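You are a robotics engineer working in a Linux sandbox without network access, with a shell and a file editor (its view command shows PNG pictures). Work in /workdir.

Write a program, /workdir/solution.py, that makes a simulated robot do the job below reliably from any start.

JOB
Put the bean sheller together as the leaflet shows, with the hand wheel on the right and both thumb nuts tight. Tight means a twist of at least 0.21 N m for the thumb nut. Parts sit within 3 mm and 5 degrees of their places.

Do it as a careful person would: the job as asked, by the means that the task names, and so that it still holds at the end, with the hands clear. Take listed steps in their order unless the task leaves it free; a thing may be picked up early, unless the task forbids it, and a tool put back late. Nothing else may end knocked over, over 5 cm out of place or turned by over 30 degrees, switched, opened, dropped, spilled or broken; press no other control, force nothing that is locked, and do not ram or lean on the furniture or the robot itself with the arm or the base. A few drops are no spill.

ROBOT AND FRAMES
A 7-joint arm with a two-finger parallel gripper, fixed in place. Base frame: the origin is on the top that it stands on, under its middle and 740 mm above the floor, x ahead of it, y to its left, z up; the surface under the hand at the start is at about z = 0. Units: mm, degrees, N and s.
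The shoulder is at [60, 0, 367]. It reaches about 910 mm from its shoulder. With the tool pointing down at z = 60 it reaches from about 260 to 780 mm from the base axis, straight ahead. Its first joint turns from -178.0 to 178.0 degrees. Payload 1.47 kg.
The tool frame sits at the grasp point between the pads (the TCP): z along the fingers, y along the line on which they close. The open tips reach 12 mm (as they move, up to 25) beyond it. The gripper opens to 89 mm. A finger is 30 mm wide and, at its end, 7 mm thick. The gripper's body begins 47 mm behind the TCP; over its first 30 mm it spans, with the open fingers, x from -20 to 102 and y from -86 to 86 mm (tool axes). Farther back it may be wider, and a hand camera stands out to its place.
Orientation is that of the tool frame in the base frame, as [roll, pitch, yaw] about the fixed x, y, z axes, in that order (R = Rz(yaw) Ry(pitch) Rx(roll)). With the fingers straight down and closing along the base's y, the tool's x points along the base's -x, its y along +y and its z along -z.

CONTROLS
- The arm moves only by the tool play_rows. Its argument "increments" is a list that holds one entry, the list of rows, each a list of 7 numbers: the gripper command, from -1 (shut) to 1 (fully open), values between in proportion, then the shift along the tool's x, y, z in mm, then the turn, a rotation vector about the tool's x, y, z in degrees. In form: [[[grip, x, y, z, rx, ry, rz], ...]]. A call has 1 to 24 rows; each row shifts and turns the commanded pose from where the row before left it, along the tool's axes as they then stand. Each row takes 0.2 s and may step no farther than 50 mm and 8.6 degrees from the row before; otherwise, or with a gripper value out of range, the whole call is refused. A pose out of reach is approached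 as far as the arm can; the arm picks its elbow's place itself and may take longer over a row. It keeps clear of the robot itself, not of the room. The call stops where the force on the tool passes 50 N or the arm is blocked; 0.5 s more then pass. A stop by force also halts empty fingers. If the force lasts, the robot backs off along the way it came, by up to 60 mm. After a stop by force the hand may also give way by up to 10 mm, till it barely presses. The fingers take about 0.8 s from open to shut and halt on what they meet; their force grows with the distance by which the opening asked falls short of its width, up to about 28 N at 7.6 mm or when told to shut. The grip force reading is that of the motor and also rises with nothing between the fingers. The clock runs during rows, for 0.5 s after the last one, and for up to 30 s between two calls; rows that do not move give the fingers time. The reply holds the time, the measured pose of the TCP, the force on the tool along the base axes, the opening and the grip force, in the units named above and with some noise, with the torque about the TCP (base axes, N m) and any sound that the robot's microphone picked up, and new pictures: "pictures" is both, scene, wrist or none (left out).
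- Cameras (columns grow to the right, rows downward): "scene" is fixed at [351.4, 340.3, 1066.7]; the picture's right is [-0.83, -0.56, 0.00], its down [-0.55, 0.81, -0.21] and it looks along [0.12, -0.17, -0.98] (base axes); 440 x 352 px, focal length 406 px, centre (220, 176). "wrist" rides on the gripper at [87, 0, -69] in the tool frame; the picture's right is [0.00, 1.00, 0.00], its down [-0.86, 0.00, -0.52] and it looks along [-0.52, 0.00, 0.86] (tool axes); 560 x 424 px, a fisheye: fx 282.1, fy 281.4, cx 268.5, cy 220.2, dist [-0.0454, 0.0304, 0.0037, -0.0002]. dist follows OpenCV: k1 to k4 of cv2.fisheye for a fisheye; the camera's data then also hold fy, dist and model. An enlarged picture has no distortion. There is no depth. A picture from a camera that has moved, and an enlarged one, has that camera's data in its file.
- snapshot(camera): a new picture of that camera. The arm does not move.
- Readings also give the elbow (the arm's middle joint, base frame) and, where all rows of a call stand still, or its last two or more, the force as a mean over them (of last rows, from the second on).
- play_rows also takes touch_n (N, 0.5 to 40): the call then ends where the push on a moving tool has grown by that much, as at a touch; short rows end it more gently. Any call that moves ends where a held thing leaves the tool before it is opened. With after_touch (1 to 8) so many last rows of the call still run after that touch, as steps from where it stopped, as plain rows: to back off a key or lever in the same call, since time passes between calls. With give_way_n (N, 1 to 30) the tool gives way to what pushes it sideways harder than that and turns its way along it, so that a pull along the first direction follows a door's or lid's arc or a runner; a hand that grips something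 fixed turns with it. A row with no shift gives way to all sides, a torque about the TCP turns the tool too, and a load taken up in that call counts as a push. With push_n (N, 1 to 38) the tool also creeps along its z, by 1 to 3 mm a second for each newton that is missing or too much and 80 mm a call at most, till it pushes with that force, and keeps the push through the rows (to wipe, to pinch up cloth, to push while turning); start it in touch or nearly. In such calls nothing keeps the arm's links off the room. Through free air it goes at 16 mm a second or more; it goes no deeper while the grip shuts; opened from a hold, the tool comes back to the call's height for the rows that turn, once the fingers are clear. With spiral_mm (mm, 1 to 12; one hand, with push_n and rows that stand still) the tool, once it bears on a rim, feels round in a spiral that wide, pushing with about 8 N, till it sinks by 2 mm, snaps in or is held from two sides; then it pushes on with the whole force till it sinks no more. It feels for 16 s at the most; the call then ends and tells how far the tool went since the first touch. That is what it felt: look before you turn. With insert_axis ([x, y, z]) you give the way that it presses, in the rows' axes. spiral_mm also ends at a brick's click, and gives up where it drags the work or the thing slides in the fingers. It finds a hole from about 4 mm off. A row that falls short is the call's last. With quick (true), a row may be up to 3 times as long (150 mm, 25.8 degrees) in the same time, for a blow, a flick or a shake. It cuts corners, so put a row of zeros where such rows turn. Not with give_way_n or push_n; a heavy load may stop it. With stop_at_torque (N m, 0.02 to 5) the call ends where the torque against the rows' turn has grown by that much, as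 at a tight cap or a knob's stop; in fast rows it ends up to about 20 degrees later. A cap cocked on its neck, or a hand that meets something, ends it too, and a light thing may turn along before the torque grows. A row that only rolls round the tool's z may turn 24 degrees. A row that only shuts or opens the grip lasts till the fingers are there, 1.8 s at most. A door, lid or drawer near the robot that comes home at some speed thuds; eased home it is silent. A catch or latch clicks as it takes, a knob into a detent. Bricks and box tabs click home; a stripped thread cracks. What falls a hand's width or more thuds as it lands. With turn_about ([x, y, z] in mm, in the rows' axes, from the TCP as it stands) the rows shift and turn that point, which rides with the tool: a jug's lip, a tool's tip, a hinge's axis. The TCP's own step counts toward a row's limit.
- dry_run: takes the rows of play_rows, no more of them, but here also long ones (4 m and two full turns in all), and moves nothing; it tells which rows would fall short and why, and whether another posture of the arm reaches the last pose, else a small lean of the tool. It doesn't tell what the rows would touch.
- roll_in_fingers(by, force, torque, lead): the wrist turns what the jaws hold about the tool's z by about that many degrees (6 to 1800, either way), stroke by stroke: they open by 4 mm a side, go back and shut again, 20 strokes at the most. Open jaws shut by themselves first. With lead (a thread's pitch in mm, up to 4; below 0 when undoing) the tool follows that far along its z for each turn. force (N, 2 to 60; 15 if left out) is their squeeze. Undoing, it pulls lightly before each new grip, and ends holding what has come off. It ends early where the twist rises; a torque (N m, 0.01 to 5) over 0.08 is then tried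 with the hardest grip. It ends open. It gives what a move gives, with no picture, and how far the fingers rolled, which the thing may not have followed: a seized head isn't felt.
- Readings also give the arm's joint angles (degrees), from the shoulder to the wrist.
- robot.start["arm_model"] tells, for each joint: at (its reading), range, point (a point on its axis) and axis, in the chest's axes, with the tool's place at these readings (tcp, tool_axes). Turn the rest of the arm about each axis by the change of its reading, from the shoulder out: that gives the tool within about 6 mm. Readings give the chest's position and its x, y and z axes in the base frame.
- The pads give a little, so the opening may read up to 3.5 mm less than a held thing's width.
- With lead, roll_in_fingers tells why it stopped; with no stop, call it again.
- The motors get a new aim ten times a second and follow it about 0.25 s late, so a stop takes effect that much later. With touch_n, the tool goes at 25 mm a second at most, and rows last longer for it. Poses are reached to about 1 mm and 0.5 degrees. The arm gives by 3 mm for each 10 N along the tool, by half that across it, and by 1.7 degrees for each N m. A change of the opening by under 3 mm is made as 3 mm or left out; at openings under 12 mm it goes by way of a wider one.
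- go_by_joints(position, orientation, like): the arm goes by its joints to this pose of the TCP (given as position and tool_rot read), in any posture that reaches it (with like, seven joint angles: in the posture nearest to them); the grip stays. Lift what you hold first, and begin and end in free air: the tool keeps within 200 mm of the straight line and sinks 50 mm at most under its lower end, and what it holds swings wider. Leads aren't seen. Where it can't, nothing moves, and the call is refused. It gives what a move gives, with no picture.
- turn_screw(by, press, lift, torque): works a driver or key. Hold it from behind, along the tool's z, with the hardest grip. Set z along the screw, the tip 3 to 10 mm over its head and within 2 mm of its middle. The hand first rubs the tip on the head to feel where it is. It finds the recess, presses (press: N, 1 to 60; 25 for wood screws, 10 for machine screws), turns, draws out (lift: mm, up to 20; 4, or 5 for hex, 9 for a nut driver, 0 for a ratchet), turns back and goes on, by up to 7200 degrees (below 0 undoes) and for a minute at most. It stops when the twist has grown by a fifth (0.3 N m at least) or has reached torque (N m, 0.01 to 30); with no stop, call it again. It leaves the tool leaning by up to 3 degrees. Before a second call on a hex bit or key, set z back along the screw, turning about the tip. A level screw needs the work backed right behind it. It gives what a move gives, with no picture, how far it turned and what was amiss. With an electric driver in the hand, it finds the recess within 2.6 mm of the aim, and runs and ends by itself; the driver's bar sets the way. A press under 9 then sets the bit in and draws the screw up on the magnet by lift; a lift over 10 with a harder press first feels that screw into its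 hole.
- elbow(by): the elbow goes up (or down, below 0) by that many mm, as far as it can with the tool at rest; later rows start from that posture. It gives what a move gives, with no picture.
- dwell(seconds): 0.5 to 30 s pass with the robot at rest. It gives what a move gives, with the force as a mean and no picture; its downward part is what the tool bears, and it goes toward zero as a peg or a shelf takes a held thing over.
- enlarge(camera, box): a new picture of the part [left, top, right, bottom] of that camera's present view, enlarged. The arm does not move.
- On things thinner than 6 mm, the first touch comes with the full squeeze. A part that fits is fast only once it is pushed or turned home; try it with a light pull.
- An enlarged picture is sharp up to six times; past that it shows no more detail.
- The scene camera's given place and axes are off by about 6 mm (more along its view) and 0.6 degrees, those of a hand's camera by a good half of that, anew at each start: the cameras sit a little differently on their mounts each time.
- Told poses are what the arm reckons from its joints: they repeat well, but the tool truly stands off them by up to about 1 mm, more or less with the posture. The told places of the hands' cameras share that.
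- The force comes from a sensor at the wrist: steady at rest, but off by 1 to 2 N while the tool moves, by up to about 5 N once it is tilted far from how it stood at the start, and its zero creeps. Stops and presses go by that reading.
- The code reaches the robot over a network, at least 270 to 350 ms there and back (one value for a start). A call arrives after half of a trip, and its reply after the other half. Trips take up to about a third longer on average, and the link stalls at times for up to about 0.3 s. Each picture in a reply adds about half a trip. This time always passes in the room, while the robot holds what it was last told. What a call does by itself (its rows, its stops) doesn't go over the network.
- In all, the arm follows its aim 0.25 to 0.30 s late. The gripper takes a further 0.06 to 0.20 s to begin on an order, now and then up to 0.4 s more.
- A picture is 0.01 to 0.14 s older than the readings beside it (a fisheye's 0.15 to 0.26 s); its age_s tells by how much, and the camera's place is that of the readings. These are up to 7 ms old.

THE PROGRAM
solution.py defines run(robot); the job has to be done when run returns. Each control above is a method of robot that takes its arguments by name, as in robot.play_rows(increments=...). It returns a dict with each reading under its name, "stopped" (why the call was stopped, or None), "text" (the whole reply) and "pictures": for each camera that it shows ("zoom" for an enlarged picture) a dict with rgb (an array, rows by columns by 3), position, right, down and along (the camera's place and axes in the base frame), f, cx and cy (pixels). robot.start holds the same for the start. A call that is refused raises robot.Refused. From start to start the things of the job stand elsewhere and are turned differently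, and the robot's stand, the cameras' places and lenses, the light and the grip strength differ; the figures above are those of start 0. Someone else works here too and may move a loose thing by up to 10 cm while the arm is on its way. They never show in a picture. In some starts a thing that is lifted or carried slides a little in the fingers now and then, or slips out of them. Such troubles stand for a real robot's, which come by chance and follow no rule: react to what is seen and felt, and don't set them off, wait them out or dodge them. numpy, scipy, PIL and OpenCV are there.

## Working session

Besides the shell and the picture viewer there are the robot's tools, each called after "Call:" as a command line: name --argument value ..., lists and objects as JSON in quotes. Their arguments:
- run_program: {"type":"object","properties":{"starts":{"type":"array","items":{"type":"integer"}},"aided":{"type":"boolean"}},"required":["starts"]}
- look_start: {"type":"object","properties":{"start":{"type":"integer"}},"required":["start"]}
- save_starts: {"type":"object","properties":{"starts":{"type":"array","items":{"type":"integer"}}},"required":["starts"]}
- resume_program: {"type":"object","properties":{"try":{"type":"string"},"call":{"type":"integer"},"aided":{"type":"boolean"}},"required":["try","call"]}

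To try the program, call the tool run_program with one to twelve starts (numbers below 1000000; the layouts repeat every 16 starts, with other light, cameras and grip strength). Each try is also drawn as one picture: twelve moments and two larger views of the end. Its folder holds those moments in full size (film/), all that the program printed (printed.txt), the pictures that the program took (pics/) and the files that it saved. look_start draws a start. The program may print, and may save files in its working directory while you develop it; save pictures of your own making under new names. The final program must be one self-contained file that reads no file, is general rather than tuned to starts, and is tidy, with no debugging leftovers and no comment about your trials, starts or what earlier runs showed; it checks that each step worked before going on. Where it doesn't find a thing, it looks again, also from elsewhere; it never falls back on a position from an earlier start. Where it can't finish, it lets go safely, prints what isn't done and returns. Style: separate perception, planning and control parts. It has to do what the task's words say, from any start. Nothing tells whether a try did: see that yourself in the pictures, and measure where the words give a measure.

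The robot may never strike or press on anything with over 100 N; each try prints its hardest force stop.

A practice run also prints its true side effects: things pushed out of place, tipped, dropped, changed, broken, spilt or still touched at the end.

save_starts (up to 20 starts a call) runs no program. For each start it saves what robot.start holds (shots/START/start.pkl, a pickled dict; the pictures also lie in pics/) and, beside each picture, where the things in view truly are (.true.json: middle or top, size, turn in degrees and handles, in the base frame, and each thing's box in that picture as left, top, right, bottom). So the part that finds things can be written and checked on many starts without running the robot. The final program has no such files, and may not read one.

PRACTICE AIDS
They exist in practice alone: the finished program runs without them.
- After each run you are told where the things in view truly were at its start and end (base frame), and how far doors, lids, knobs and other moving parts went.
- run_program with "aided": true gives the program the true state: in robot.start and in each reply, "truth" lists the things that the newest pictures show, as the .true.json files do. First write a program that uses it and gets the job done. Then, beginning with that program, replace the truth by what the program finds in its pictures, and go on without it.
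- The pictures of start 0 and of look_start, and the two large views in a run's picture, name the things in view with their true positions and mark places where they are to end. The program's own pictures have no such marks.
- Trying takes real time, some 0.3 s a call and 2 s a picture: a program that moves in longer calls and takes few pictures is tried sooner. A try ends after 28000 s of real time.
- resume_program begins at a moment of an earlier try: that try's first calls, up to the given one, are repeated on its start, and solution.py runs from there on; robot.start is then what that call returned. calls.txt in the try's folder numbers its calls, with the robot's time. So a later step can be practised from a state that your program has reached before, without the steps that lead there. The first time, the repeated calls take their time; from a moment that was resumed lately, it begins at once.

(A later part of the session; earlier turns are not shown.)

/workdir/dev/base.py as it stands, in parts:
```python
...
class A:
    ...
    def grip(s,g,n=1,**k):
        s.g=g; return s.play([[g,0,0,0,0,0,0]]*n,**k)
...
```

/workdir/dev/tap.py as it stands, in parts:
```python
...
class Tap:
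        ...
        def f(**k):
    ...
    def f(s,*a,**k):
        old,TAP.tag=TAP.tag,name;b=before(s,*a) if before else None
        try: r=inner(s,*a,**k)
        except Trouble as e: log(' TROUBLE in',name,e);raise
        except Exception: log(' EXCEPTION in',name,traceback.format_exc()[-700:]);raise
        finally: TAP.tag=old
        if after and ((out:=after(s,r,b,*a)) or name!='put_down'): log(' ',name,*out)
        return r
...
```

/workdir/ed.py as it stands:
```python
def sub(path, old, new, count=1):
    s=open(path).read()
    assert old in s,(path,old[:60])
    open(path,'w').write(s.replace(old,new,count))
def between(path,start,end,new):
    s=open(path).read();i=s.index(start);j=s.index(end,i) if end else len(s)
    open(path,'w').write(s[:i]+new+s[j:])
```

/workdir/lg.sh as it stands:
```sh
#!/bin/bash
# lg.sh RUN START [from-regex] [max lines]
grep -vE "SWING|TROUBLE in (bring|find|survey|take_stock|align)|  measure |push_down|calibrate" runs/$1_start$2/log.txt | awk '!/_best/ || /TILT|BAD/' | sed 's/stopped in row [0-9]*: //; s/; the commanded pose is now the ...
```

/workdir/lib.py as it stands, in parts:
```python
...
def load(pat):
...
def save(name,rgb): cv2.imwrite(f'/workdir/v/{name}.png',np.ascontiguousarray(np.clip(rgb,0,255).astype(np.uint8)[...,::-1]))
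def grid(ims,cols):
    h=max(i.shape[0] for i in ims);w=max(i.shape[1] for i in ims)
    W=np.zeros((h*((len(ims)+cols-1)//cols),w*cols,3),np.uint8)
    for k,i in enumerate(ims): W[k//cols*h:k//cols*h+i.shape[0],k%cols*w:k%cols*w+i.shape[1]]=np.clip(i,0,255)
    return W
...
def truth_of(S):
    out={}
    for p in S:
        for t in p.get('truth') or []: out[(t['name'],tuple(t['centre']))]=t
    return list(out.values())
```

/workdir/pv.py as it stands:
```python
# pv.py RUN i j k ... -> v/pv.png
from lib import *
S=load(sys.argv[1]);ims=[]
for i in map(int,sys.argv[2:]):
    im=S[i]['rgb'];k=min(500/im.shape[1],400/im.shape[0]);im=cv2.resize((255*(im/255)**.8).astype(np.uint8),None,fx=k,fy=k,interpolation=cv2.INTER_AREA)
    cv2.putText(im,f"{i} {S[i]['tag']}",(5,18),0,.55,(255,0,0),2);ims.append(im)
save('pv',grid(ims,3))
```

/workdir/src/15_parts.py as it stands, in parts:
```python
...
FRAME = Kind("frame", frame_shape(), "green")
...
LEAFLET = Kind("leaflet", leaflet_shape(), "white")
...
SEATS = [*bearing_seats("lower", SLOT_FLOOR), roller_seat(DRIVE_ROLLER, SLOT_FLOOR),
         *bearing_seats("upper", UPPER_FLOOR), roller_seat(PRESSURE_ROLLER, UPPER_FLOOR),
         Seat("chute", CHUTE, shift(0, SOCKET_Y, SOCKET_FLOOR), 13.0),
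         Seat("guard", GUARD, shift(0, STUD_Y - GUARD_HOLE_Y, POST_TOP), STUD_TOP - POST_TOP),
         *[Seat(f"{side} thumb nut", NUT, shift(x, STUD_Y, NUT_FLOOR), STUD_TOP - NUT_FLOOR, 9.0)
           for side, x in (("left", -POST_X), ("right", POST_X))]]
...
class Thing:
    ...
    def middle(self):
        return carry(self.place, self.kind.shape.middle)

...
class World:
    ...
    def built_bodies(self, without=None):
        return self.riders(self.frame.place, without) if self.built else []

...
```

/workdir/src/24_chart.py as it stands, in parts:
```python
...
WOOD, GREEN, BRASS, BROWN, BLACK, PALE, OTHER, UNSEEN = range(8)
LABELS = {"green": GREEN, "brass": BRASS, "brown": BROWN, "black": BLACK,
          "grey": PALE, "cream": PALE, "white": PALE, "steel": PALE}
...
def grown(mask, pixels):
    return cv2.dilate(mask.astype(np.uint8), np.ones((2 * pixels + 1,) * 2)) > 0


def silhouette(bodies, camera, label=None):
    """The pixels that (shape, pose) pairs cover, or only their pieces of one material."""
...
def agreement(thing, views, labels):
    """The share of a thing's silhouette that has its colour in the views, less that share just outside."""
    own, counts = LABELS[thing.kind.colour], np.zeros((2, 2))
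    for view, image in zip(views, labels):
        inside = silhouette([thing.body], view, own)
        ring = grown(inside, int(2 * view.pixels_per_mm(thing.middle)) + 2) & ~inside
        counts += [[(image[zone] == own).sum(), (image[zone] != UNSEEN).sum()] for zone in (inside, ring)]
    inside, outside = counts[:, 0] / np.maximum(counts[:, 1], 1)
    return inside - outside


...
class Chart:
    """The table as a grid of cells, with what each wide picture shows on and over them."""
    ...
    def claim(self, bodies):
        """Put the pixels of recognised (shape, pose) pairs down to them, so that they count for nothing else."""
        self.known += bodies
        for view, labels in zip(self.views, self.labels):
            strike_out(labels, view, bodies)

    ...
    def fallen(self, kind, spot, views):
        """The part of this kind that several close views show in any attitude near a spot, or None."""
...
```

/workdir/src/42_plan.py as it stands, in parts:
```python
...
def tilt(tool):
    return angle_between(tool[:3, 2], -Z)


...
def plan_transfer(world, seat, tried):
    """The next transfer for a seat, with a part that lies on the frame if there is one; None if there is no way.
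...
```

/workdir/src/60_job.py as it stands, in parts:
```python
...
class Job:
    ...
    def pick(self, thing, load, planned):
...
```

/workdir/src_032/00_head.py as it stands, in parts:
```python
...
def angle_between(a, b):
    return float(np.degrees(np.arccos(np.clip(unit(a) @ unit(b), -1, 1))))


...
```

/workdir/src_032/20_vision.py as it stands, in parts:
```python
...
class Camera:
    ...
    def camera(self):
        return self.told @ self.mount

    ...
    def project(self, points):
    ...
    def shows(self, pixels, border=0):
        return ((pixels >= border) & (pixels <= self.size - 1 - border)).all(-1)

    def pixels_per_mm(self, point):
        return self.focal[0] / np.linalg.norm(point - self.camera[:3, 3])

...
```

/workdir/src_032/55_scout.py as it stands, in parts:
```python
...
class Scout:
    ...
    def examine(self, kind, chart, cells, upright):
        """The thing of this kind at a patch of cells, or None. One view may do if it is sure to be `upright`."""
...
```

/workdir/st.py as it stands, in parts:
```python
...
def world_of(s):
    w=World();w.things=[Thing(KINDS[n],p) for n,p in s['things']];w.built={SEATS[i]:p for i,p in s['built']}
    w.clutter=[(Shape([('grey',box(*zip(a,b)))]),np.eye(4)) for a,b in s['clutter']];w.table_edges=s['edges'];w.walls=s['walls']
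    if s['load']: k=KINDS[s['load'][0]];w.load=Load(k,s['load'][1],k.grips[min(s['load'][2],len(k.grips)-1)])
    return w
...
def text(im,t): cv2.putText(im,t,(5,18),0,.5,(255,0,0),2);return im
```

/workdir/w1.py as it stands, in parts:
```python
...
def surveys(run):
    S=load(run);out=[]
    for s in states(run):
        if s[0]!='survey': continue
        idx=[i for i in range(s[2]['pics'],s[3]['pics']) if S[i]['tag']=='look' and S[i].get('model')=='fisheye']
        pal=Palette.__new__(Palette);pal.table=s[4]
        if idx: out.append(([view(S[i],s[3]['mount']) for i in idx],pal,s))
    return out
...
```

```bash
cd /workdir && cat src/20_vision.py src/22_fit.py; cat w1.py
```

```text
# --------------------------------------------------------------------------
# Perception: pictures and edge fitting
# --------------------------------------------------------------------------

class Camera:
    """A camera's lens and told pose; `mount` corrects the latter."""

    def __init__(self, picture, mount=None):
        axes = np.array([picture["right"], picture["down"], picture["along"]], float).T
        self.told = pose(picture["position"], Rotation.from_matrix(axes).as_matrix())
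        self.mount = np.eye(4) if mount is None else mount
        self.focal = np.array([picture["f"], picture.get("fy", picture["f"])], float)
        self.centre = np.array([picture["cx"], picture["cy"]], float) - 0.5
        self.fisheye = picture["dist"] if picture.get("model") == "fisheye" else None
        self.size = np.array(picture["rgb"].shape[1::-1])

    @property
    def camera(self):
        return self.told @ self.mount

    def _bend(self, angle):
        return angle * (1 + sum(k * angle ** (2 * i + 2) for i, k in enumerate(self.fisheye)))

    def project(self, points):
        local = carry(inverse(self.camera), points)
        if self.fisheye is None:
            flat = local[..., :2] / np.maximum(local[..., 2:], 1e-3)
        else:
            off_axis = np.maximum(np.linalg.norm(local[..., :2], axis=-1, keepdims=True), 1e-9)
            flat = local[..., :2] / off_axis * self._bend(np.arctan2(off_axis, local[..., 2:]))
        return flat * self.focal + self.centre

    def rays(self, pixels):
        flat = (np.asarray(pixels, float) - self.centre) / self.focal
        if self.fisheye is None:
            local = unit(np.concatenate([flat, np.ones_like(flat[..., :1])], -1))
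        else:
            angles = np.linspace(0, 1.6, 400)
            angle = np.interp(np.linalg.norm(flat, axis=-1, keepdims=True), self._bend(angles), angles)
            local = np.concatenate([unit(flat) * np.sin(angle), np.cos(angle)], -1)
        return local @ self.camera[:3, :3].T

    def on_level(self, pixels, height):
        """Where the pixels' rays meet the level plane at that height."""
        eye, rays = self.camera[:3, 3], self.rays(pixels)
        return eye + rays * ((height - eye[2]) / np.minimum(rays[..., 2:], -1e-3))

    def shows(self, pixels, border=0):
        return ((pixels >= border) & (pixels <= self.size - 1 - border)).all(-1)

    def pixels_per_mm(self, point):
        return self.focal[0] / np.linalg.norm(point - self.camera[:3, 3])

    def resized(self, factor):
        """The same camera with fewer or more pixels."""
        other = copy.copy(self)
        other.size = np.round(self.size * factor).astype(int)
        factors = other.size / self.size
        other.focal, other.centre = self.focal * factors, (self.centre + 0.5) * factors - 0.5
        return other


class View(Camera):
    """A picture with its camera, and the (shape, pose) pairs of the hand that block the view."""

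    def __init__(self, picture, mount=None, hidden_by=()):
        super().__init__(picture, mount)
        self.rgb = picture["rgb"]
        self.hidden_by = list(hidden_by)
        self.smooth = cv2.GaussianBlur(self.rgb.astype(np.float32), (0, 0), 0.9)
        self.edge_fields = {}

    def sample(self, pixels, image=None):
        pixels = pixels.astype(np.float32)
        return cv2.remap(self.smooth if image is None else image, pixels[..., 0], pixels[..., 1],
                         cv2.INTER_LINEAR, borderMode=cv2.BORDER_REPLICATE)

    @cached_property
    def outside(self):
        """The pixels beyond the rim of the fisheye's round picture."""
        rows, columns = np.indices(self.rgb.shape[:2])
        return (np.hypot(columns - self.centre[0], rows - self.centre[1]) > 1.03 * self.focal[0]) & (self.fisheye is not None)

    def edge_field(self, slack):
        slack = 1.5 * 1.4 ** max(round(np.log(slack / 1.5) / np.log(1.4)), 0)
        if slack not in self.edge_fields:
            self.edge_fields[slack] = EdgeField(self, slack)
        return self.edge_fields[slack]


def depth_along(bodies, eye, rays):
    """The nearest hit of each ray on any of the (shape, pose) pairs."""
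    depth = np.full(len(rays), np.inf)
    for shape, place in bodies:
        towards = carry(place, shape.middle) - eye
        near = np.linalg.norm(np.cross(rays, towards), axis=1) < shape.radius
        if near.any():
            hits, _ = shape.cast(carry(inverse(place), eye), rays[near] @ place[:3, :3])
            depth[near] = np.minimum(depth[near], hits)
    return depth


@dataclass
class Outline:
    """Points on the edges that a shape should show in a view, in the shape's frame."""
    points: np.ndarray
    tangents: np.ndarray
    contour: np.ndarray
    edge: np.ndarray
    share: np.ndarray


def outline(shape, place, view, others=(), spacing=7.0):
    eye = carry(inverse(place), view.camera[:3, 3])
    start, end = shape.corners[shape.edges[:, 0]], shape.corners[shape.edges[:, 1]]
    facing = np.einsum("ijk,ik->ij", shape.edge_normals, eye - start) > 0
    wanted = (facing[:, 0] != facing[:, 1]) | (facing.all(1) & (shape.sharp | shape.drawn))
    lengths = np.linalg.norm(np.cross(end - start, unit(start - eye)), axis=1) * wanted
    scale = view.pixels_per_mm(carry(place, shape.middle))
    ends = np.cumsum(lengths)
    marks = np.arange(0.37, ends[-1], max(spacing / scale, ends[-1] / 1500))
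    edge = np.searchsorted(ends, marks)
    share = 1 - (ends[edge] - marks) / lengths[edge]
    points = start[edge] + (end - start)[edge] * share[:, None]
    tangents = unit(end - start)[edge]
    keep = view.shows(view.project(carry(place, points)), 4)
    points, tangents, edge, share = points[keep], tangents[keep], edge[keep], share[keep]

    distance = np.linalg.norm(points - eye, axis=1)
    across = unit(np.cross(tangents, points - eye)) * 0.08
    left, left_normal = shape.cast(eye, unit(points + across - eye))
    right, right_normal = shape.cast(eye, unit(points - across - eye))
    with np.errstate(invalid="ignore"):
        step = np.abs(left - right) > 2.0
    crease = np.einsum("ij,ij->i", left_normal, right_normal) < 0.8
    keep = (np.maximum(left, right) > distance - 0.4) & (step | crease | shape.drawn[edge])
    covered = depth_along(list(others) + view.hidden_by, view.camera[:3, 3],
                          unit(points - eye) @ place[:3, :3].T)
    keep &= covered > distance - 0.5
    contour = np.isinf(np.maximum(left, right))
    return Outline(points[keep], tangents[keep], contour[keep], edge[keep], share[keep])


class EdgeMatch:
    """The picture's edges that lie near an outline, searched across each of its points."""
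    KEPT = 3
    LEAST_CONTRAST = 0.011

    def __init__(self, view, lines, place, reach):
        self.view, self.lines = view, lines
        points = carry(place, lines.points)
        self.origin = view.project(points)
        along = unit(view.project(points + 0.1 * lines.tangents @ place[:3, :3].T) - self.origin)
        self.normal = along[:, ::-1] * (1, -1)
        steps = np.arange(-np.ceil(reach) - 2, np.ceil(reach) + 2.1)
        grid = self.origin[:, None] + self.normal[:, None] * steps[:, None]
        profile = sum(view.sample(grid + along[:, None] * slide) for slide in (-3, -1.5, 0, 1.5, 3)) / 5
        slope = np.linalg.norm(profile[:, 2:] - profile[:, :-2], axis=2) / 2
        level = np.linalg.norm(profile[:, 1:-1], axis=2)[:, 1:-1] + 60
        before, here, after = slope[:, :-2], slope[:, 1:-1], slope[:, 2:]
        contrast = np.where((here >= before) & (here > after), here / level, 0)
        offsets = steps[2:-2] + 0.5 * (before - after) / np.minimum(before - 2 * here + after, -1e-6)
        best = np.argsort(-contrast, axis=1)[:, :self.KEPT]
        self.offsets = np.take_along_axis(offsets, best, 1)
        contrast = np.take_along_axis(contrast, best, 1)
        self.strength = np.where(contrast > self.LEAST_CONTRAST,
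                                 np.minimum(contrast / 0.04, 1) * np.sqrt(contrast / (contrast[:, :1] + 1e-9)), 0)

    def residuals(self, place, spread):
        """Each point's miss in pixels and its weight; spread is the miss still expected."""
        moved = np.einsum("ij,ij->i", self.view.project(carry(place, self.lines.points)) - self.origin,
                          self.normal)
        misses = self.offsets - moved[:, None]
        weights = self.strength * np.exp(-0.5 * (misses / spread) ** 2)
        pick = weights.argmax(1)[:, None]
        return np.take_along_axis(misses, pick, 1)[:, 0], np.take_along_axis(weights, pick, 1)[:, 0]

    def gradient(self, place):
        """How each point's pixel moves across its edge per mm that it shifts in the base frame."""
        points = carry(place, self.lines.points)
        here = self.view.project(points)
        return np.stack([np.einsum("ij,ij->i", self.view.project(points + 0.01 * axis) - here, self.normal)
                         for axis in np.eye(3)], 1) / 0.01


class EdgeField:
    """How well each place of a picture suits an edge of each direction, within `slack` pixels."""
    DIRECTIONS = 8

    def __init__(self, view, slack):
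        self.view = view
        self.shrink = min(1.0, 1.5 / slack)
        small = cv2.resize(view.smooth, None, fx=self.shrink, fy=self.shrink, interpolation=cv2.INTER_AREA)
        level = np.linalg.norm(small, axis=2) + 60
        along_x, along_y = (cv2.Sobel(small, -1, *order) / 8 for order in ((1, 0), (0, 1)))
        whole = (along_x ** 2 + along_y ** 2).sum(2) + 1e-6
        maps = []
        for angle in np.arange(self.DIRECTIONS) * np.pi / self.DIRECTIONS:
            power = ((np.cos(angle) * along_x + np.sin(angle) * along_y) ** 2).sum(2)
            contrast = np.sqrt(power) / level
            suits = (contrast ** 2 / (contrast ** 2 + 0.025 ** 2) * (power / whole) ** 3).astype(np.float32)
            maps.append(cv2.GaussianBlur(suits, (0, 0), 0.6 * slack * self.shrink))
        self.maps = np.array(maps)

    def scores(self, lines, place, shifts):
        """The mean suit of an outline for each of several small shifts from a pose."""
        points = carry(place, lines.points)
        along = self.view.project(points + 0.1 * lines.tangents @ place[:3, :3].T) - self.view.project(points)
        direction = np.round(np.arctan2(along[:, 0], -along[:, 1]) / np.pi * self.DIRECTIONS).astype(int)
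        pixels = self.view.project(points + shifts[:, None])
        cells = np.clip(((pixels + 0.5) * self.shrink).astype(int), 0, np.array(self.maps.shape[:0:-1]) - 1)
        return self.maps[direction % self.DIRECTIONS, cells[..., 1], cells[..., 0]].mean(1)


# --------------------------------------------------------------------------
# Perception: the pose of a known shape
# --------------------------------------------------------------------------

@dataclass
class Leeway:
    """How far a pose may be off, along and about given axes; their z is the normal of its plane of play."""
    shifts: tuple
    turns: tuple
    axes: np.ndarray = field(default_factory=lambda: np.eye(3))

    def stiffness(self):
        both = np.kron(np.eye(2), self.axes)
        return both @ np.diag(np.r_[self.shifts, np.radians(self.turns)] ** -2.0) @ both.T


CONVINCING = 0.45  # the share of a shape's edges that a picture has to bear out
ON_TABLE = Leeway((5, 5, 0.3), (0.1, 0.1, 5))
ANYHOW = Leeway((5, 5, 5), (3, 3, 3))


@dataclass
class Fit:
    """A fitted pose, the share of its edges that the pictures bear out, and what they tell of it."""
    place: np.ndarray
    support: float = 0.0
    information: np.ndarray = None


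def nudged(place, pivot, step):
    return pose(pivot) @ twist(step) @ pose(-pivot) @ place


def offset_between(start, end, pivot):
    change = end @ inverse(start)
    return np.r_[carry(change, pivot) - pivot, rotation_vector(change)]


def search(shape, place, view, others, reach, swing, axes=np.eye(3)):
    """The pose within reach (mm) and swing (degrees) in a plane whose outline suits the picture best."""
    pivot = carry(place, shape.middle)
    scale = view.pixels_per_mm(pivot)
    while True:
        step = reach / 6
        lines = outline(shape, place, view, others, spacing=max(6, shape.radius * scale / 18))
        if len(lines.points) < 10:
            return place
        count = int(min(np.radians(swing) * 0.7 * shape.radius / step + 0.9, 10))
        turned = [nudged(place, pivot, np.r_[0, 0, 0, axes[:, 2] * np.radians(swing) * i / max(count, 1)])
                  for i in range(-count, count + 1)]
        shifts = box(range(-6, 7), range(-6, 7), (0,)) * step @ axes.T
        scores = np.array([view.edge_field(step * scale).scores(lines, option, shifts) for option in turned])
        best_turn, best_shift = np.unravel_index(scores.argmax(), scores.shape)
        place = pose(shifts[best_shift]) @ turned[best_turn]
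        if step < 1 or step * scale < 2:
            return place
        reach, swing = 1.5 * step, 1.5 * swing / max(count, 1)


def refine(shape, start, views, others, leeway, slacks=(1.4, 0.7, 0.4)):
    """Pull a shape's outline on to the edges that lie within ever less slack (mm), against the leeway."""
    place, pivot, stiffness = start, carry(start, shape.middle), leeway.stiffness()
    for slack in slacks:
        matches = []
        for view in views:
            lines, scale = outline(shape, place, view, others), view.pixels_per_mm(pivot)
            if len(lines.points) >= 10:
                matches.append((EdgeMatch(view, lines, place, 1.5 * slack * scale + 2), scale))
        if not matches:
            return Fit(start)
        for _ in range(4):
            information, pull, borne_out = np.zeros((6, 6)), np.zeros(6), []
            for match, scale in matches:
                misses, weights = match.residuals(place, max(0.7 * slack * scale, 1.0))
                borne_out.append(weights)
                gradient = match.gradient(place)
                rows = np.c_[gradient, np.cross(carry(place, match.lines.points) - pivot, gradient)]
                weights = weights / max(0.2 * scale, 0.7) ** 2 / max(len(weights) / 100, 2)
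                information += rows.T @ (rows * weights[:, None])
                pull += rows.T @ (weights * misses)
            pull -= stiffness @ offset_between(start, place, pivot)
            place = nudged(place, pivot, np.linalg.solve(information + stiffness, pull))
    return Fit(place, float(np.concatenate(borne_out).mean()), information)


def track(shape, guess, view, others, leeway, ranges):
    """The fit near a guess. A search over a wider (reach, swing) counts only if it does clearly better."""
    best = None
    for reach, swing in ranges:
        start = search(shape, guess, view, others, reach, swing, leeway.axes) if reach else guess
        fit = refine(shape, start, [view], others, leeway)
        best = fit if best is None or fit.support > best.support + 0.04 else best
        if best.support > 0.72:
            break
    return best


def calibrate(shape, place, views):
    """The camera's true seat on the hand, and the pose of a thing on the table seen from several sides."""
    mount = np.eye(4)
    posture_error = np.linalg.inv(Leeway((0.4, 0.4, 0.4), (0.06, 0.06, 0.06)).stiffness())
    for reach in (12, 8, 6, 4, 2):
        pivot = carry(place, shape.middle)
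        information, pull = np.zeros((12, 12)), np.zeros(12)
        information[:6, :6] = Leeway((4, 4, 8), (0.4, 0.4, 0.4)).stiffness()
        pull[:6] = -information[:6, :6] @ offset_between(np.eye(4), mount, np.zeros(3))
        information[6:, 6:] = Leeway((20, 20, 0.01), (0.01, 0.01, 20)).stiffness()
        for view in views:
            view.mount = mount
            fit = refine(shape, search(shape, place, view, (), reach, 2), [view], (), ANYHOW)
            if fit.support < 0.3:
                continue
            weight = np.linalg.inv(np.linalg.inv(fit.information + ANYHOW.stiffness()) + posture_error)
            axes, arm = view.camera[:3, :3], pivot - view.camera[:3, 3]
            rows = np.c_[np.block([[axes, np.cross(axes.T, arm).T], [np.zeros((3, 3)), axes]]), -np.eye(6)]
            information += rows.T @ weight @ rows
            pull -= rows.T @ weight @ offset_between(place, fit.place, pivot)
        step = np.linalg.solve(information, pull)
        mount, place = mount @ twist(step[:6]), nudged(place, pivot, step[6:])
    return mount, place
# charts of the surveys: bare votes and edges
from st import *
def surveys(run):
    S=load(run);out=[]
    for s in states(run):
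        if s[0]!='survey': continue
        idx=[i for i in range(s[2]['pics'],s[3]['pics']) if S[i]['tag']=='look' and S[i].get('model')=='fisheye']
        pal=Palette.__new__(Palette);pal.table=s[4]
        if idx: out.append(([view(S[i],s[3]['mount']) for i in idx],pal,s))
    return out
def picture(ch):
    seen=ch._read(ch.labels,ch.sights);wood=(seen==WOOD).sum(0);other=((seen!=WOOD)&(seen!=UNSEEN)).sum(0)
    im=np.zeros(wood.shape+(3,),np.uint8);im[...,0]=np.where(wood>0,np.clip(110+wood*25,0,255),0);im[...,1]=np.clip(wood*25,0,255);im[...,2]=np.clip(other*30,0,255)
    for n,o in ch.edges: im[np.abs(ch.cells@n-o)<2.5]=(0,255,0)
    return im
if __name__=='__main__':
    ims=[]
    for a in sys.argv[1:]:
        run,k=a.split(':');views,pal,s=surveys(run)[int(k)];ch=Chart(views,pal);print(a,len(views),[(round(heading(n)),round(o)) for n,o in ch.edges],[round(heading(n)) for n,o in ch.walls]);ims.append(text(picture(ch),a))
    save('pv',grid(ims,4))
```

```bash
cd /workdir && cat > w3.py <<'E'
from w1 import *
run=sys.argv[1];k=int(sys.argv[2])
views,pal,s=surveys(run)[k];S=load(run)
print([(i,S[i]['tag']) for i in range(s[2]['pics'],s[3]['pics'])])
w=world_of(s[3]);frame=w.frame
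COL=np.array([(200,160,110),(0,200,0),(255,255,0),(140,60,0),(0,0,0),(255,255,255),(255,0,255),(60,60,160)],np.uint8)
ch=Chart(views,pal);ch.claim([t.body for t in w.things]+w.built_bodies())
target=np.array(eval(sys.argv[3]),float);ims=[]
for i,(v,l) in enumerate(zip(views,ch.labels)):
    u=v.project(target);way=target-v.camera[:3,3]
    if v.shows(u,25) and np.linalg.norm(way[:2])<-2*way[2]:
        c,r=u.round().astype(int)
        crop=lambda im:cv2.resize(im[r-24:r+25,c-24:c+25],None,fx=4,fy=4,interpolation=cv2.INTER_NEAREST)
        ims+=[text(crop(v.rgb).copy(),str(i)),crop(COL[l])];print(i,l[r,c],end='; ')
save('pv',grid(ims,6))
E
python3 w3.py 034_start206 1 "[319,222,31]"
```

```text
[(42, 'look'), (43, 'look'), (44, 'look'), (45, 'look'), (46, 'look'), (47, 'look'), (48, 'look'), (49, 'look'), (50, 'look'), (51, 'find'), (52, 'measure'), (53, 'inspect'), (54, 'find'), (55, 'find'), (56, 'find'), (57, 'find'), (58, 'find'), (59, 'find'), (60, 'find'), (61, 'find'), (62, 'find'), (63, 'find'), (64, 'find'), (65, 'find'), (66, 'find'), (67, 'find'), (68, 'find'), (69, 'find'), (70, 'find'), (71, 'find'), (72, 'find'), (73, 'find'), (74, 'find'), (75, 'find'), (76, 'find'), (77, 'find')]
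1 2; 2 2; 3 0; 4 2; 5 2; 6 7; 7 7; 8 2; 
```

View /workdir/v/pv.png

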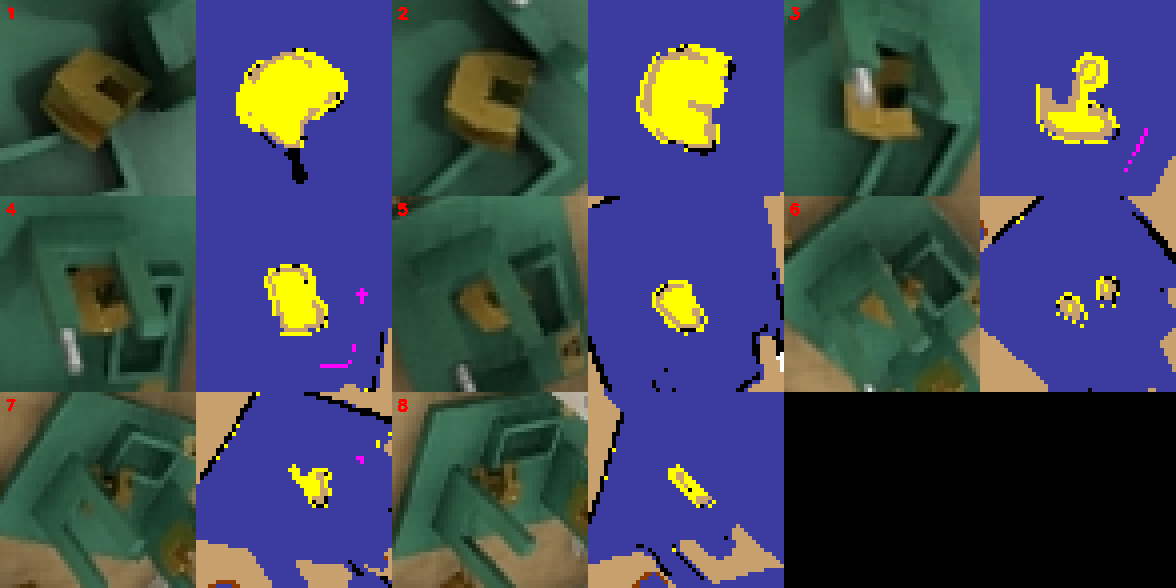

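```bash
cd /workdir && grep -n "_best" runs/034_start206/log.txt | sed -n 12,40p | cut -c1-170; python3 pv.py 034_start206 54 55 56 57 58 59 60 63 66 69 72 75
```

```text
14:#86 p25   _best bearing 1 [207. 351.  14.] 0.79 0.94 0.71 t0 -> t0 -1 1 0 0 0
15:#89 p26   _best bearing 1 [296. 405.  14.] 0.86 0.96 0.72 t0 -> t0 -0 1 0 1 0
16:#92 p27   _best thumb nut 1 [442. 197.   9.] 0.77 0.81 0.67 t0 -> t0 -1 0 0 0 0
17:#95 p28   _best thumb nut 1 [428. 107.   9.] 0.84 0.87 0.65 t0 -> t0 0 1 0 -0 0
19:#98 p29   _best chute 1 [402. 409.  37.] 0.57 0.98 0.89 t0 -> t0 -1 1 0 1 0
44:#219 p51   _best frame 1 [322. 251.  63.] 0.73 0.82 0.84 t0 | 0.41 0.80 0.76 t0 -> t0 -0 1 0 0 0
47:#232 p56   _best bearing 3 [319. 223.  30.] 0.78 0.42 -0.01 t78 | 0.77 0.42 -0.01 t78 | 0.78 0.42 -0.01 t78 -> None
48:#241 p59   _best bearing 3 [319. 223.  31.] 0.73 0.10 -0.00 t78 | 0.73 0.10 -0.00 t78 | 0.73 0.10 -0.00 t78 -> None
49:#250 p62   _best bearing 3 [428.   4.  14.]  -> None
50:#260 p65   _best bearing 3 [ 377. -406.   71.]  -> None
51:#269 p68   _best bearing 3 [ 356. -741.   14.]  -> None
52:#278 p71   _best bearing 3 [ 375. -405.   76.]  -> None
53:#287 p74   _best bearing 3   -> None
54:#296 p77   _best bearing 3   -> None
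95:#473 p108   _best frame 1 [322. 251.  63.] 0.79 0.67 0.64 t0 | 0.43 0.65 0.58 t0 -> t0 -0 1 0 0 0
98:#486 p113   _best bearing 3 [447. 255.  14.] 0.70 0.89 0.70 t1 | 0.69 0.88 0.70 t0 | 0.43 0.71 0.67 t101 -> t0 -1 1 0 0 0
99:#495 p116   _best bearing 3 [316. 221.  34.] 0.36 0.01 0.00 t91 -> None
100:#505 p119   _best bearing 3 [291. -54.   7.] 0.41 0.52 0.13 t96 -> None
101:#514 p122   _best bearing 3 [ 376. -405.   72.]  -> None
102:#523 p125   _best bearing 3 [ 375. -404.   72.]  -> None
103:#532 p128   _best bearing 3   -> None
104:#541 p131   _best bearing 3 [ 355. -750.   14.]  -> None
105:#550 p134   _best bearing 3   -> None
106:#559 p137   _best bearing 3   -> None
125:#666 p156   _best frame 1 [322. 251.  62.] 0.79 0.68 0.63 t0 | 0.35 0.56 0.57 t0 -> t0 -0 1 0 0 0
128:#679 p161   _best bearing 3 [315. 226.  33.] 0.37 0.30 0.21 t98 -> None
129:#688 p164   _best bearing 3 [314. 227.  34.] 0.69 0.45 0.30 t77 -> t77 0 1 6 1 77 TILT {'name': 'roller bearing', 'centre': [319.0, 222.0, 31.0], 'size': [19.0, 34.0,
132:#722 p174   _best frame 1 [324. 251.  63.] 0.78 0.68 0.63 t0 -> t0 -0 1 0 0 0
135:#735 p179   _best bearing 3 [318. 221.  30.] 0.35 0.20 0.24 t99 | 0.37 0.02 0.27 t90 -> None
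```

View /workdir/v/pv.png

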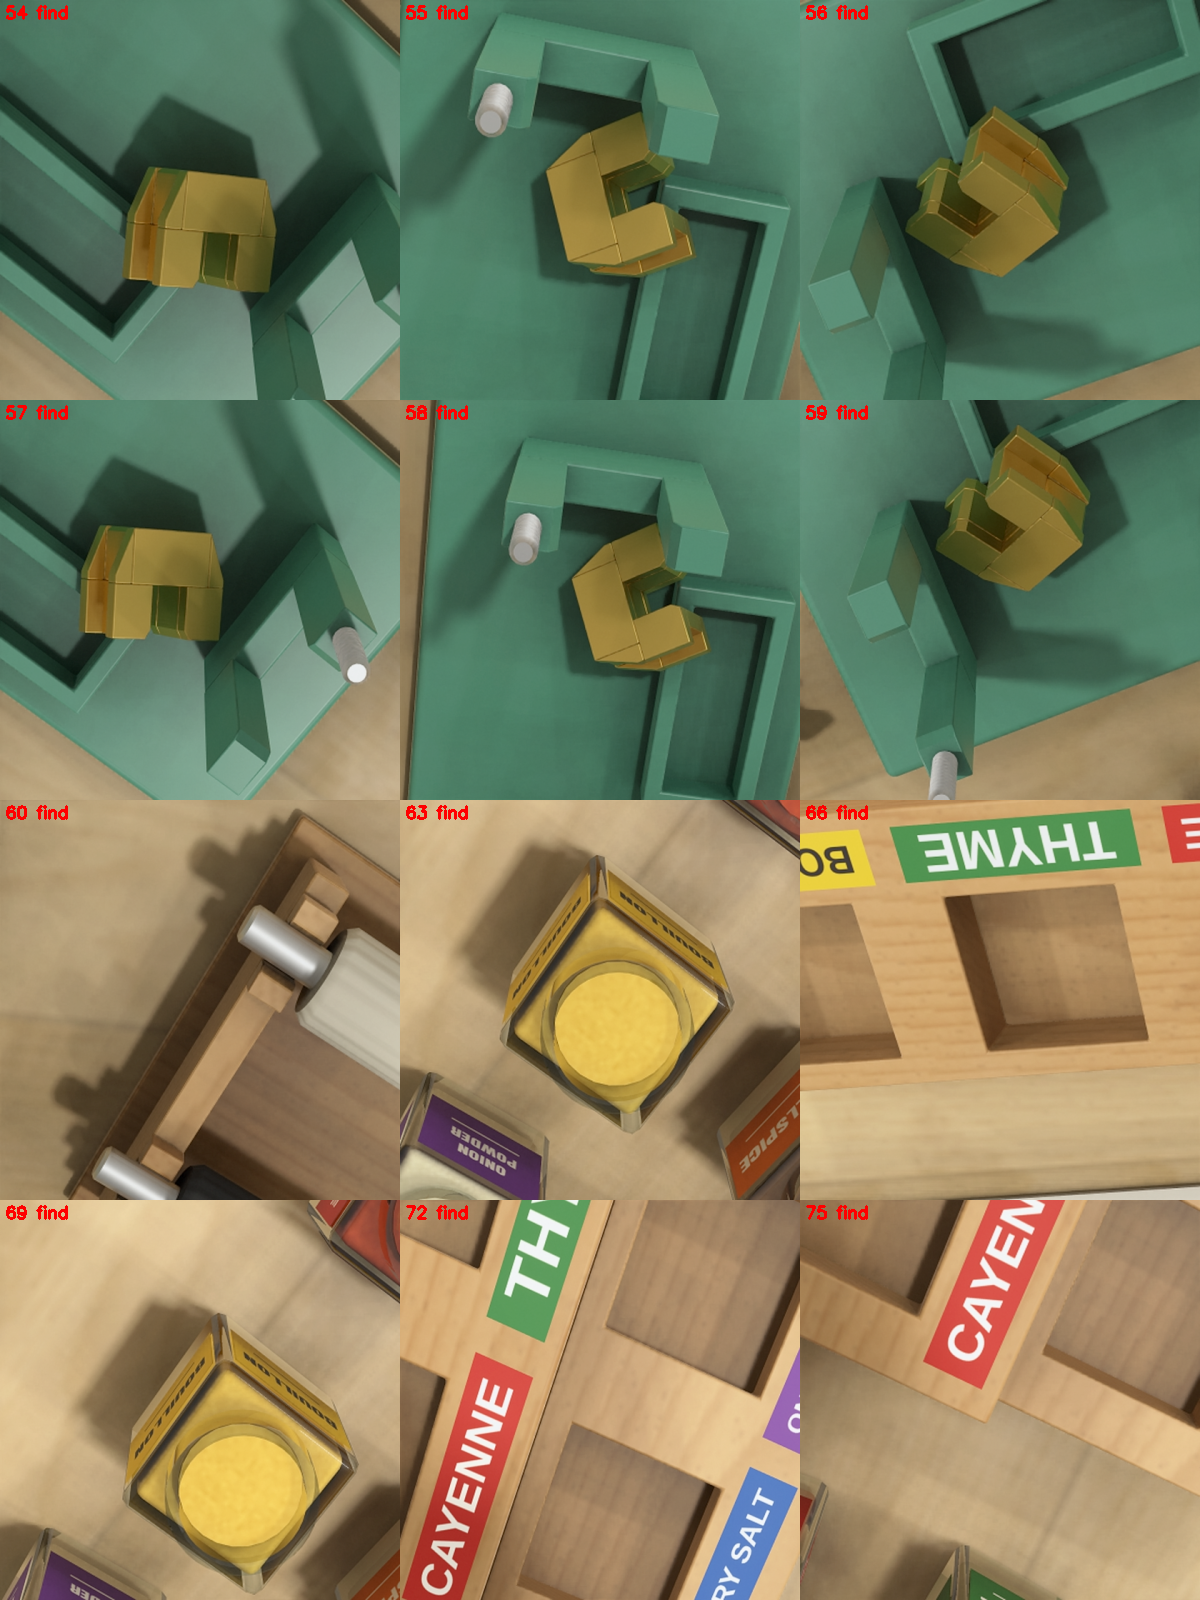

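```bash
cd /workdir && cat d1.py adddrop.py b2.py | head -90; for r in runs/03[1-4]_start*; do case $r in *033*) continue;; esac; grep -h "held thing left" $r/log.txt | awk -v r=$r '{ if ($NF<5) print r, $0}' | sed 's/stopped in row [0-9]*: //; s/; the commanded pose is now the measured one//; s/the held thing left the tool//; s/runs.//' | cut -c1-150; done
```

```text
from st import *
D=pickle.load(open('drops.pkl','rb'))
ims=[];rng=np.random.default_rng(0)
ROWS=[]
_ag=agreement
def agreement(th,v,l):
    r=_ag(th,v,l) if v else .5
    if v: ROWS.append((th,r))
    return r
import lib;lib.agreement=agreement
FITS=[];_b=Chart._best
def _best(s,kind,fits,views,labels): FITS.extend(fits);return _b(s,kind,fits,views,labels)
Chart._best=_best
for i in (eval(sys.argv[1]) if len(sys.argv)>1 else range(len(D))):
    x=D[i];kind=KINDS[x['kind']];t=x['truth'];c=np.array(t['centre'])
    views=[view(p,x['mount']) for p in x['shots']];pal=Palette.__new__(Palette);pal.table=x['table']
    known=[(KINDS[n].shape,p) for n,p in x['things']]
    hid=lambda v:np.mean(depth_along(known,v.camera[:3,3],unit(circle(c,12)-v.camera[:3,3]))<np.linalg.norm(c-v.camera[:3,3])-12)
    views=sorted(views,key=lambda v:round(hid(v)*3))[:3]
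    ch=Chart.__new__(Chart);ch.palette=pal;ch.known=known;ch.edges=x['edges'];ch.views=ch.labels=[]
    FITS.clear();ROWS.clear();t0=time.time();th=ch.fallen(kind,c+rng.uniform(-1,1,3)*(6,6,20),views)
    print(i,kind.name,t['tilt'],f'{time.time()-t0:.1f}s','->',th and f't{angle_between(th.place[:3,2],Z):.0f} d{(th.middle-c).round(1)} low {kind.shape.lowest(th.place):.1f}','||',' | '.join(f'{s:.2f} {a:.2f} t{angle_between(h.place[:3,2],Z):.0f} d{np.linalg.norm(h.middle-c):.1f}' for h,a,s in sorted([(h,a,f.support) for (h,a),f in zip(ROWS,[f for f in FITS if f.support>.35])],key=lambda r:-r[1]-r[2])[:4]),flush=True)
    if th: ims+=[text(fitim(overlay(v,[th.body],others=known),250,250),f'{i}') for v in views]
save('pv',grid(ims,6))
# adddrop.py RUN kind pics...
from st import *
run,kind=sys.argv[1:3];pics=list(map(int,sys.argv[3:]));S=load(run);st=states(run)
sv=min((s for s in st if s[0]=='survey' and s[3]['pics']>pics[-1]),key=lambda s:s[3]['pics'])
NAME={'bearing':'roller bearing','chute':'feed chute','guard':'finger guard'}.get(kind,kind)
v=view(S[pics[0]],sv[3]['mount'])
t=min((t for t in S[pics[0]]['truth'] if t['name']==NAME),key=lambda t:np.linalg.norm(v.project(np.array(t['centre']))-v.size/2))
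D=pickle.load(open('drops.pkl','rb'))
w=world_of(sv[3]);things=[(x.kind.name,x.place) for x in w.things if np.linalg.norm(x.middle-t['centre'])>15]+[(s.kind.name,w.frame.place@p) for s,p in w.built.items()]
D.append(dict(kind=kind,truth=t,shots=[S[i] for i in pics],mount=sv[3]['mount'],table=sv[4],things=things,edges=sv[3]['edges']));print(len(D)-1,t)
pickle.dump(D,open('drops.pkl','wb'))
from lib import *
import sys
name=sys.argv[1];a,b=int(sys.argv[2]),int(sys.argv[3])
C=[(n,k,{a:b for a,b in r.items() if a!='pictures'},t) for n,k,r,t in calls(name) if r is not None]
tool=lambda r:pose(r['position'],Rotation.from_euler('xyz',r['tool_rot'],degrees=True).as_matrix())
last=None
for i,(n,k,r,t) in enumerate(C):
    if 'position' not in r: continue
    T=tool(r)
    if a<=i<=b:
        cmd=np.zeros(3);rot=np.zeros(3)
        if n=='play_rows':
            R=np.array(k['increments'][0]);cmd=last[:3,:3]@R[:,1:4].sum(0);rot=last[:3,:3]@R[:,4:].sum(0)
        print(i,n[:5],len(k['increments'][0]) if n=='play_rows' else ' ','cmd',cmd.round(1),rot.round(1),'moved',(T[:3,3]-last[:3,3]).round(1),'F',np.array(r['force']),np.array(r['joint angles']),r['stopped'] or '')
    last=T
print(C[a+3][2]['text'])
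032_start188 #682 p112    STOP go_by_joints  [0.9, 2.3, -0.3] [425.3, -115.3, 192.8] 0.0
032_start188 #841 p147    STOP play_rows  [0.1, -0.6, 0.1] [437.0, -264.2, 164.2] 0.0
034_start200 #541 p94    STOP play_rows  [1.1, -0.4, 1.0] [267.6, 374.0, 218.2] 0.0
034_start201 #548 p97    STOP play_rows  [0.7, 0.3, -0.2] [674.8, 79.9, 182.3] 0.0
034_start201 #754 p134    STOP go_by_joints  [0.2, 1.2, -0.6] [376.5, -143.8, 176.6] 0.0
034_start202 #444 p71    STOP play_rows  [-0.2, -0.3, 0.2] [689.8, 319.2, 141.7] 0.0
034_start203 #249 p46    STOP play_rows  [0.1, -0.3, -0.3] [131.2, -242.7, 188.1] 0.0
034_start203 #357 p73    STOP go_by_joints  [-0.1, 0.0, 0.1] [246.9, 122.5, 182.7] 0.0
034_start206 #184 p41    STOP go_by_joints  [0.8, -1.2, -1.0] [334.2, 271.5, 186.4] 0.0
034_start206 #439 p98    STOP play_rows  [-0.2, 0.5, -0.6] [418.5, 242.3, 143.8] 0.0
```

```bash
cd /workdir && python3 - <<'E'
from ed import *
sub('src/24_chart.py','''    own, counts = LABELS[thing.kind.colour], np.zeros((2, 2))
    for view, image in zip(views, labels):
        inside = silhouette([thing.body], view, own)
        ring = grown(inside, int(2 * view.pixels_per_mm(thing.middle)) + 2) & ~inside
        counts += [[(image[zone] == own).sum(), (image[zone] != UNSEEN).sum()] for zone in (inside, ring)]
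    inside, outside = counts[:, 0] / np.maximum(counts[:, 1], 1)
    return inside - outside
''','''    own, lead, weight = LABELS[thing.kind.colour], 0.0, 0
    for view, image in zip(views, labels):
        inside = silhouette([thing.body], view, own)
        ring = grown(inside, int(2 * view.pixels_per_mm(thing.middle)) + 2) & ~inside
        seen = (image[inside] != UNSEEN).sum()
        if seen and ring.any():
            lead += (image[inside] == own).sum() - seen * (image[ring] == own).mean()
            weight += seen
    return lead / max(weight, 1)
''')
E
cat > w4.py <<'E'
# replay every examine() of the later surveys of a run with the current code: w4.py RUN...
from w1 import *
import lib
NAME={'bearing':'roller bearing','chute':'feed chute','guard':'finger guard','thumb nut':'thumb nut','drive roller':'drive roller','pressure roller':'pressure roller'}
ROWS=[];_ag=agreement
def agreement(*a):
    r=_ag(*a);ROWS.append(r);return r
FITS=[];_b=Chart._best
def _best(s,kind,fits,views,labels): FITS[:]=fits;ROWS.clear();return _b(s,kind,fits,views,labels)
Chart._best=_best
for arg in sys.argv[1:]:
    run,*only=arg.split(':');S=load(run)
    for k,(views,pal,s) in enumerate(surveys(run)):
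        if k==0 or only and str(k) not in only: continue
        before,after=world_of(s[2]),world_of(s[3]);seat=SEATS[s[1]];kind=seat.kind
        ch=Chart(views[:9],pal)
        kept=[t for t in after.things if t.kind in(FRAME,LEAFLET) or any(np.allclose(t.place,o.place) for o in before.things)]
        ch.claim([t.body for t in kept]+after.built_bodies())
        idx=[i for i in range(s[2]['pics'],s[3]['pics']) if S[i]['tag']=='find'][1:]
        for g in [idx[i:i+3] for i in range(0,len(idx)-2,3)][:8]:
            if g[2]-g[0]!=2: break
            vs=[view(S[i],s[3]['mount']) for i in g]
            rays=[v.rays((v.size-1)/2) for v in vs];A=[np.eye(3)-np.outer(r,r) for r in rays]
            spot=np.linalg.solve(sum(A),sum(a@v.camera[:3,3] for a,v in zip(A,vs)))
            th=ch.fallen(kind,spot,vs);good=[f for f in FITS if f.support>.35]
            rows=sorted(((f.support+c+d,f.support,c,d) for f,c,d in zip(good,ROWS[0::2],ROWS[1::2])),reverse=True)[:1]
            tr=[t for t in truth_of([S[i] for i in g]) if t['name']==NAME[kind.name] and np.linalg.norm(t['centre']-spot)<45]
            print(run,k,kind.name,spot.round(),np.round(rows,2),'->',th and (th.middle.round(),round(angle_between(th.place[:3,2],Z))),'truth',[(t['centre'],t['tilt']) for t in tr],flush=True)
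            if th:
                ch.claim([th.body])
                if 'PLAN' in __import__('os').environ and angle_between(th.place[:3,2],Z)>10:
                    w=world_of(s[3]);w.things=[t for t in w.things if np.linalg.norm(t.middle-th.middle)>10]+[th];t0=time.time();t=plan_transfer(w,seat,[])
                    print('   plan',t and (t.thing is th,round(t.cost,1),t.place is not None,round(tilt(t.pick.tool)),t.load.grip.width,round(t.pick.spare,1)),round(time.time()-t0))
E
PLAN=1 timeout 570 python3 w4.py 034_start206:1:2 > /tmp/a.txt 2>&1 & timeout 570 python3 w4.py 034_start200 034_start201 034_start202 034_start203 032_start188 > /tmp/b.txt 2>&1; wait; cat /tmp/a.txt /tmp/b.txt
```

```text
034_start206 1 bearing [323. 225.  18.] [] -> (array([319., 223.,  30.]), 78) truth [([319.0, 222.0, 31.0], 78)]
   plan (True, np.float64(27.8), False, 12, 28, np.float64(3.3)) 32
034_start206 1 bearing [331. 215.  62.] [] -> None truth [([319.0, 222.0, 31.0], 78)]
034_start206 1 bearing [393.  34.   0.] [] -> None truth []
034_start206 1 bearing [ 377. -399.   36.] [] -> None truth []
034_start206 1 bearing [ 398. -687.   29.] [] -> None truth []
034_start206 1 bearing [ 387. -401.    0.] [] -> None truth []
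034_start206 1 bearing [ 313. -619.  -19.] [] -> None truth []
034_start206 1 bearing [ 321. -547.    1.] [] -> None truth []
034_start206 2 bearing [447. 246.  16.] [] -> (array([447., 255.,  14.]), 0) truth [([448.0, 254.0, 14.0], 0)]
034_start206 2 bearing [313. 231.   0.] [] -> None truth [([319.0, 222.0, 31.0], 78)]
034_start206 2 bearing [299. -46.  -3.] [] -> None truth []
034_start206 2 bearing [ 377. -400.   36.] [] -> None truth []
034_start206 2 bearing [ 392. -403.  -15.] [] -> None truth []
034_start206 2 bearing [ 367. -557.   14.] [] -> None truth []
034_start206 2 bearing [ 422. -722.  -12.] [] -> None truth []
034_start206 2 bearing [ 314. -619.  -16.] [] -> None truth []
034_start200 1 chute [334. 368.   8.] [] -> (array([328., 392.,  18.]), 79) truth [([327.0, 392.0, 18.0], 79)]
034_start201 1 guard [675.  80. -77.] [] -> (array([675.,  81.,  18.]), 0) truth []
034_start201 2 thumb nut [460. 144.  -1.] [] -> None truth []
034_start201 2 thumb nut [ 346. -211.  -11.] [] -> (array([ 341., -216.,    9.]), 0) truth [([341.0, -215.0, 9.0], 0)]
034_start202 1 bearing [668. 313.  14.] [] -> (array([667., 314.,  16.]), 90) truth [([666.0, 313.0, 17.0], 90)]
034_start203 1 drive roller [  88. -155. -139.] [] -> (array([ 106., -217.,   36.]), 2) truth []
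034_start203 2 bearing [ 144. -140.  -24.] [] -> None truth []
034_start203 2 bearing [230. 120. -20.] [] -> (array([235., 124.,  14.]), 0) truth [([235.0, 123.0, 14.0], 0)]
034_start203 3 thumb nut [306. -78.  -5.] [] -> (array([328., -90.,  14.]), 90) truth []
034_start203 3 thumb nut [ 124. -337.  -12.] [] -> (array([ 119., -341.,    9.]), 0) truth [([119.0, -341.0, 9.0], 0)]
032_start188 1 thumb nut [257. 135.  16.] [] -> None truth []
032_start188 1 thumb nut [267. 134. -17.] [] -> None truth []
032_start188 1 thumb nut [ 403. -132.  -10.] [] -> (array([ 400., -136.,    9.]), 180) truth [([398.0, -137.0, 9.0], 180)]
032_start188 2 thumb nut [260. 138.  -5.] [] -> None truth []
032_start188 2 thumb nut [ 426. -214.  -13.] [] -> (array([ 422., -218.,    9.]), 180) truth []
```

```bash
cd /workdir && sed -i 's/^FITS=\[\];_b=Chart._best/lib.agreement=agreement\nFITS=[];_b=Chart._best/' w4.py && timeout 570 python3 w4.py 034_start203:3; grep -n "_best thumb" runs/034_start203/log.txt | cut -c1-150 | tail -3; ./lg.sh 034 203 "SEAT right thumb" 20 200
```

```text
034_start203 3 thumb nut [306. -78.  -5.] [[2.3  0.54 0.91 0.85]] -> (array([328., -90.,  14.]), 90) truth []
034_start203 3 thumb nut [ 124. -337.  -12.] [[2.09 0.75 0.85 0.49]] -> (array([ 119., -341.,    9.]), 0) truth [([119.0, -341.0, 9.0], 0)]
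14:#86 p25   _best thumb nut 1 [ 135. -426.    9.] 0.76 0.87 0.59 t0 -> t0 0 -0 0 -0 0
185:#850 p163   _best thumb nut 3 [324. -83.  14.] 0.62 0.00 0.01 t90 | 0.61 -0.00 0.02 t90 -> None
186:#860 p166   _best thumb nut 3 [ 119. -341.   15.] 0.74 0.85 0.50 t1 | 0.74 0.85 0.50 t0 | 0.47 0.85 0.50 t179 -> t0 0 -0 0 -0 0
#791 p146 SEAT right thumb nut 1274.8
#804 p148 TROUBLE in pick the fingers missed the thumb nut
#841 p160 inspect [0.6 -1 -1.8 1.6 -0.4 0.3] 0.09 []
#860 p166 survey 1394.2 lacking [] frame 1 1 -0 -0 0 kept 1 clutter 0 0
#871 p168 pick [119 -342 9.] lean 0 tilt 0 cost 0.2 spare 13 w 27.9 26.8 [-80 -7 0 153 -0 34 -122.]
#873 p169 measure_load [-0.2 0.1 -1.1 -0 0.3 0 ] [0.87]
#877 p170 measure_load [0.1 0 0.2 0 0 0.1] [0.9]
#882 p172 align [0 0.1 -0 0.2 -0.1 0.1] [-0.2 -0.1 0 0 -0 0 ] [0.9, 0.87]
#894 p172 sink_to [-0.1 0.3 -0.6] 12
#895 p172 lower True [0.2 -0.2 6.8 0.1 -0.2 0.3] [0 0 0.] [-37 -15 -1 166 -1 29 -75.]
#900 p174 inspect [-0.5 -0.4 7 -0.2 0.5 -0.5] 0.87 [(128.0, 0)]
#954 p174 draw_up 0.34 260
#956 p174 tighten
#959 p176 inspect [-0.2 -0.2 1 -0.3 0.6 -0.4] 0.82 [(122.0, 0)]
#961 p176 END 1582.0 cpu 87 MB 389
```

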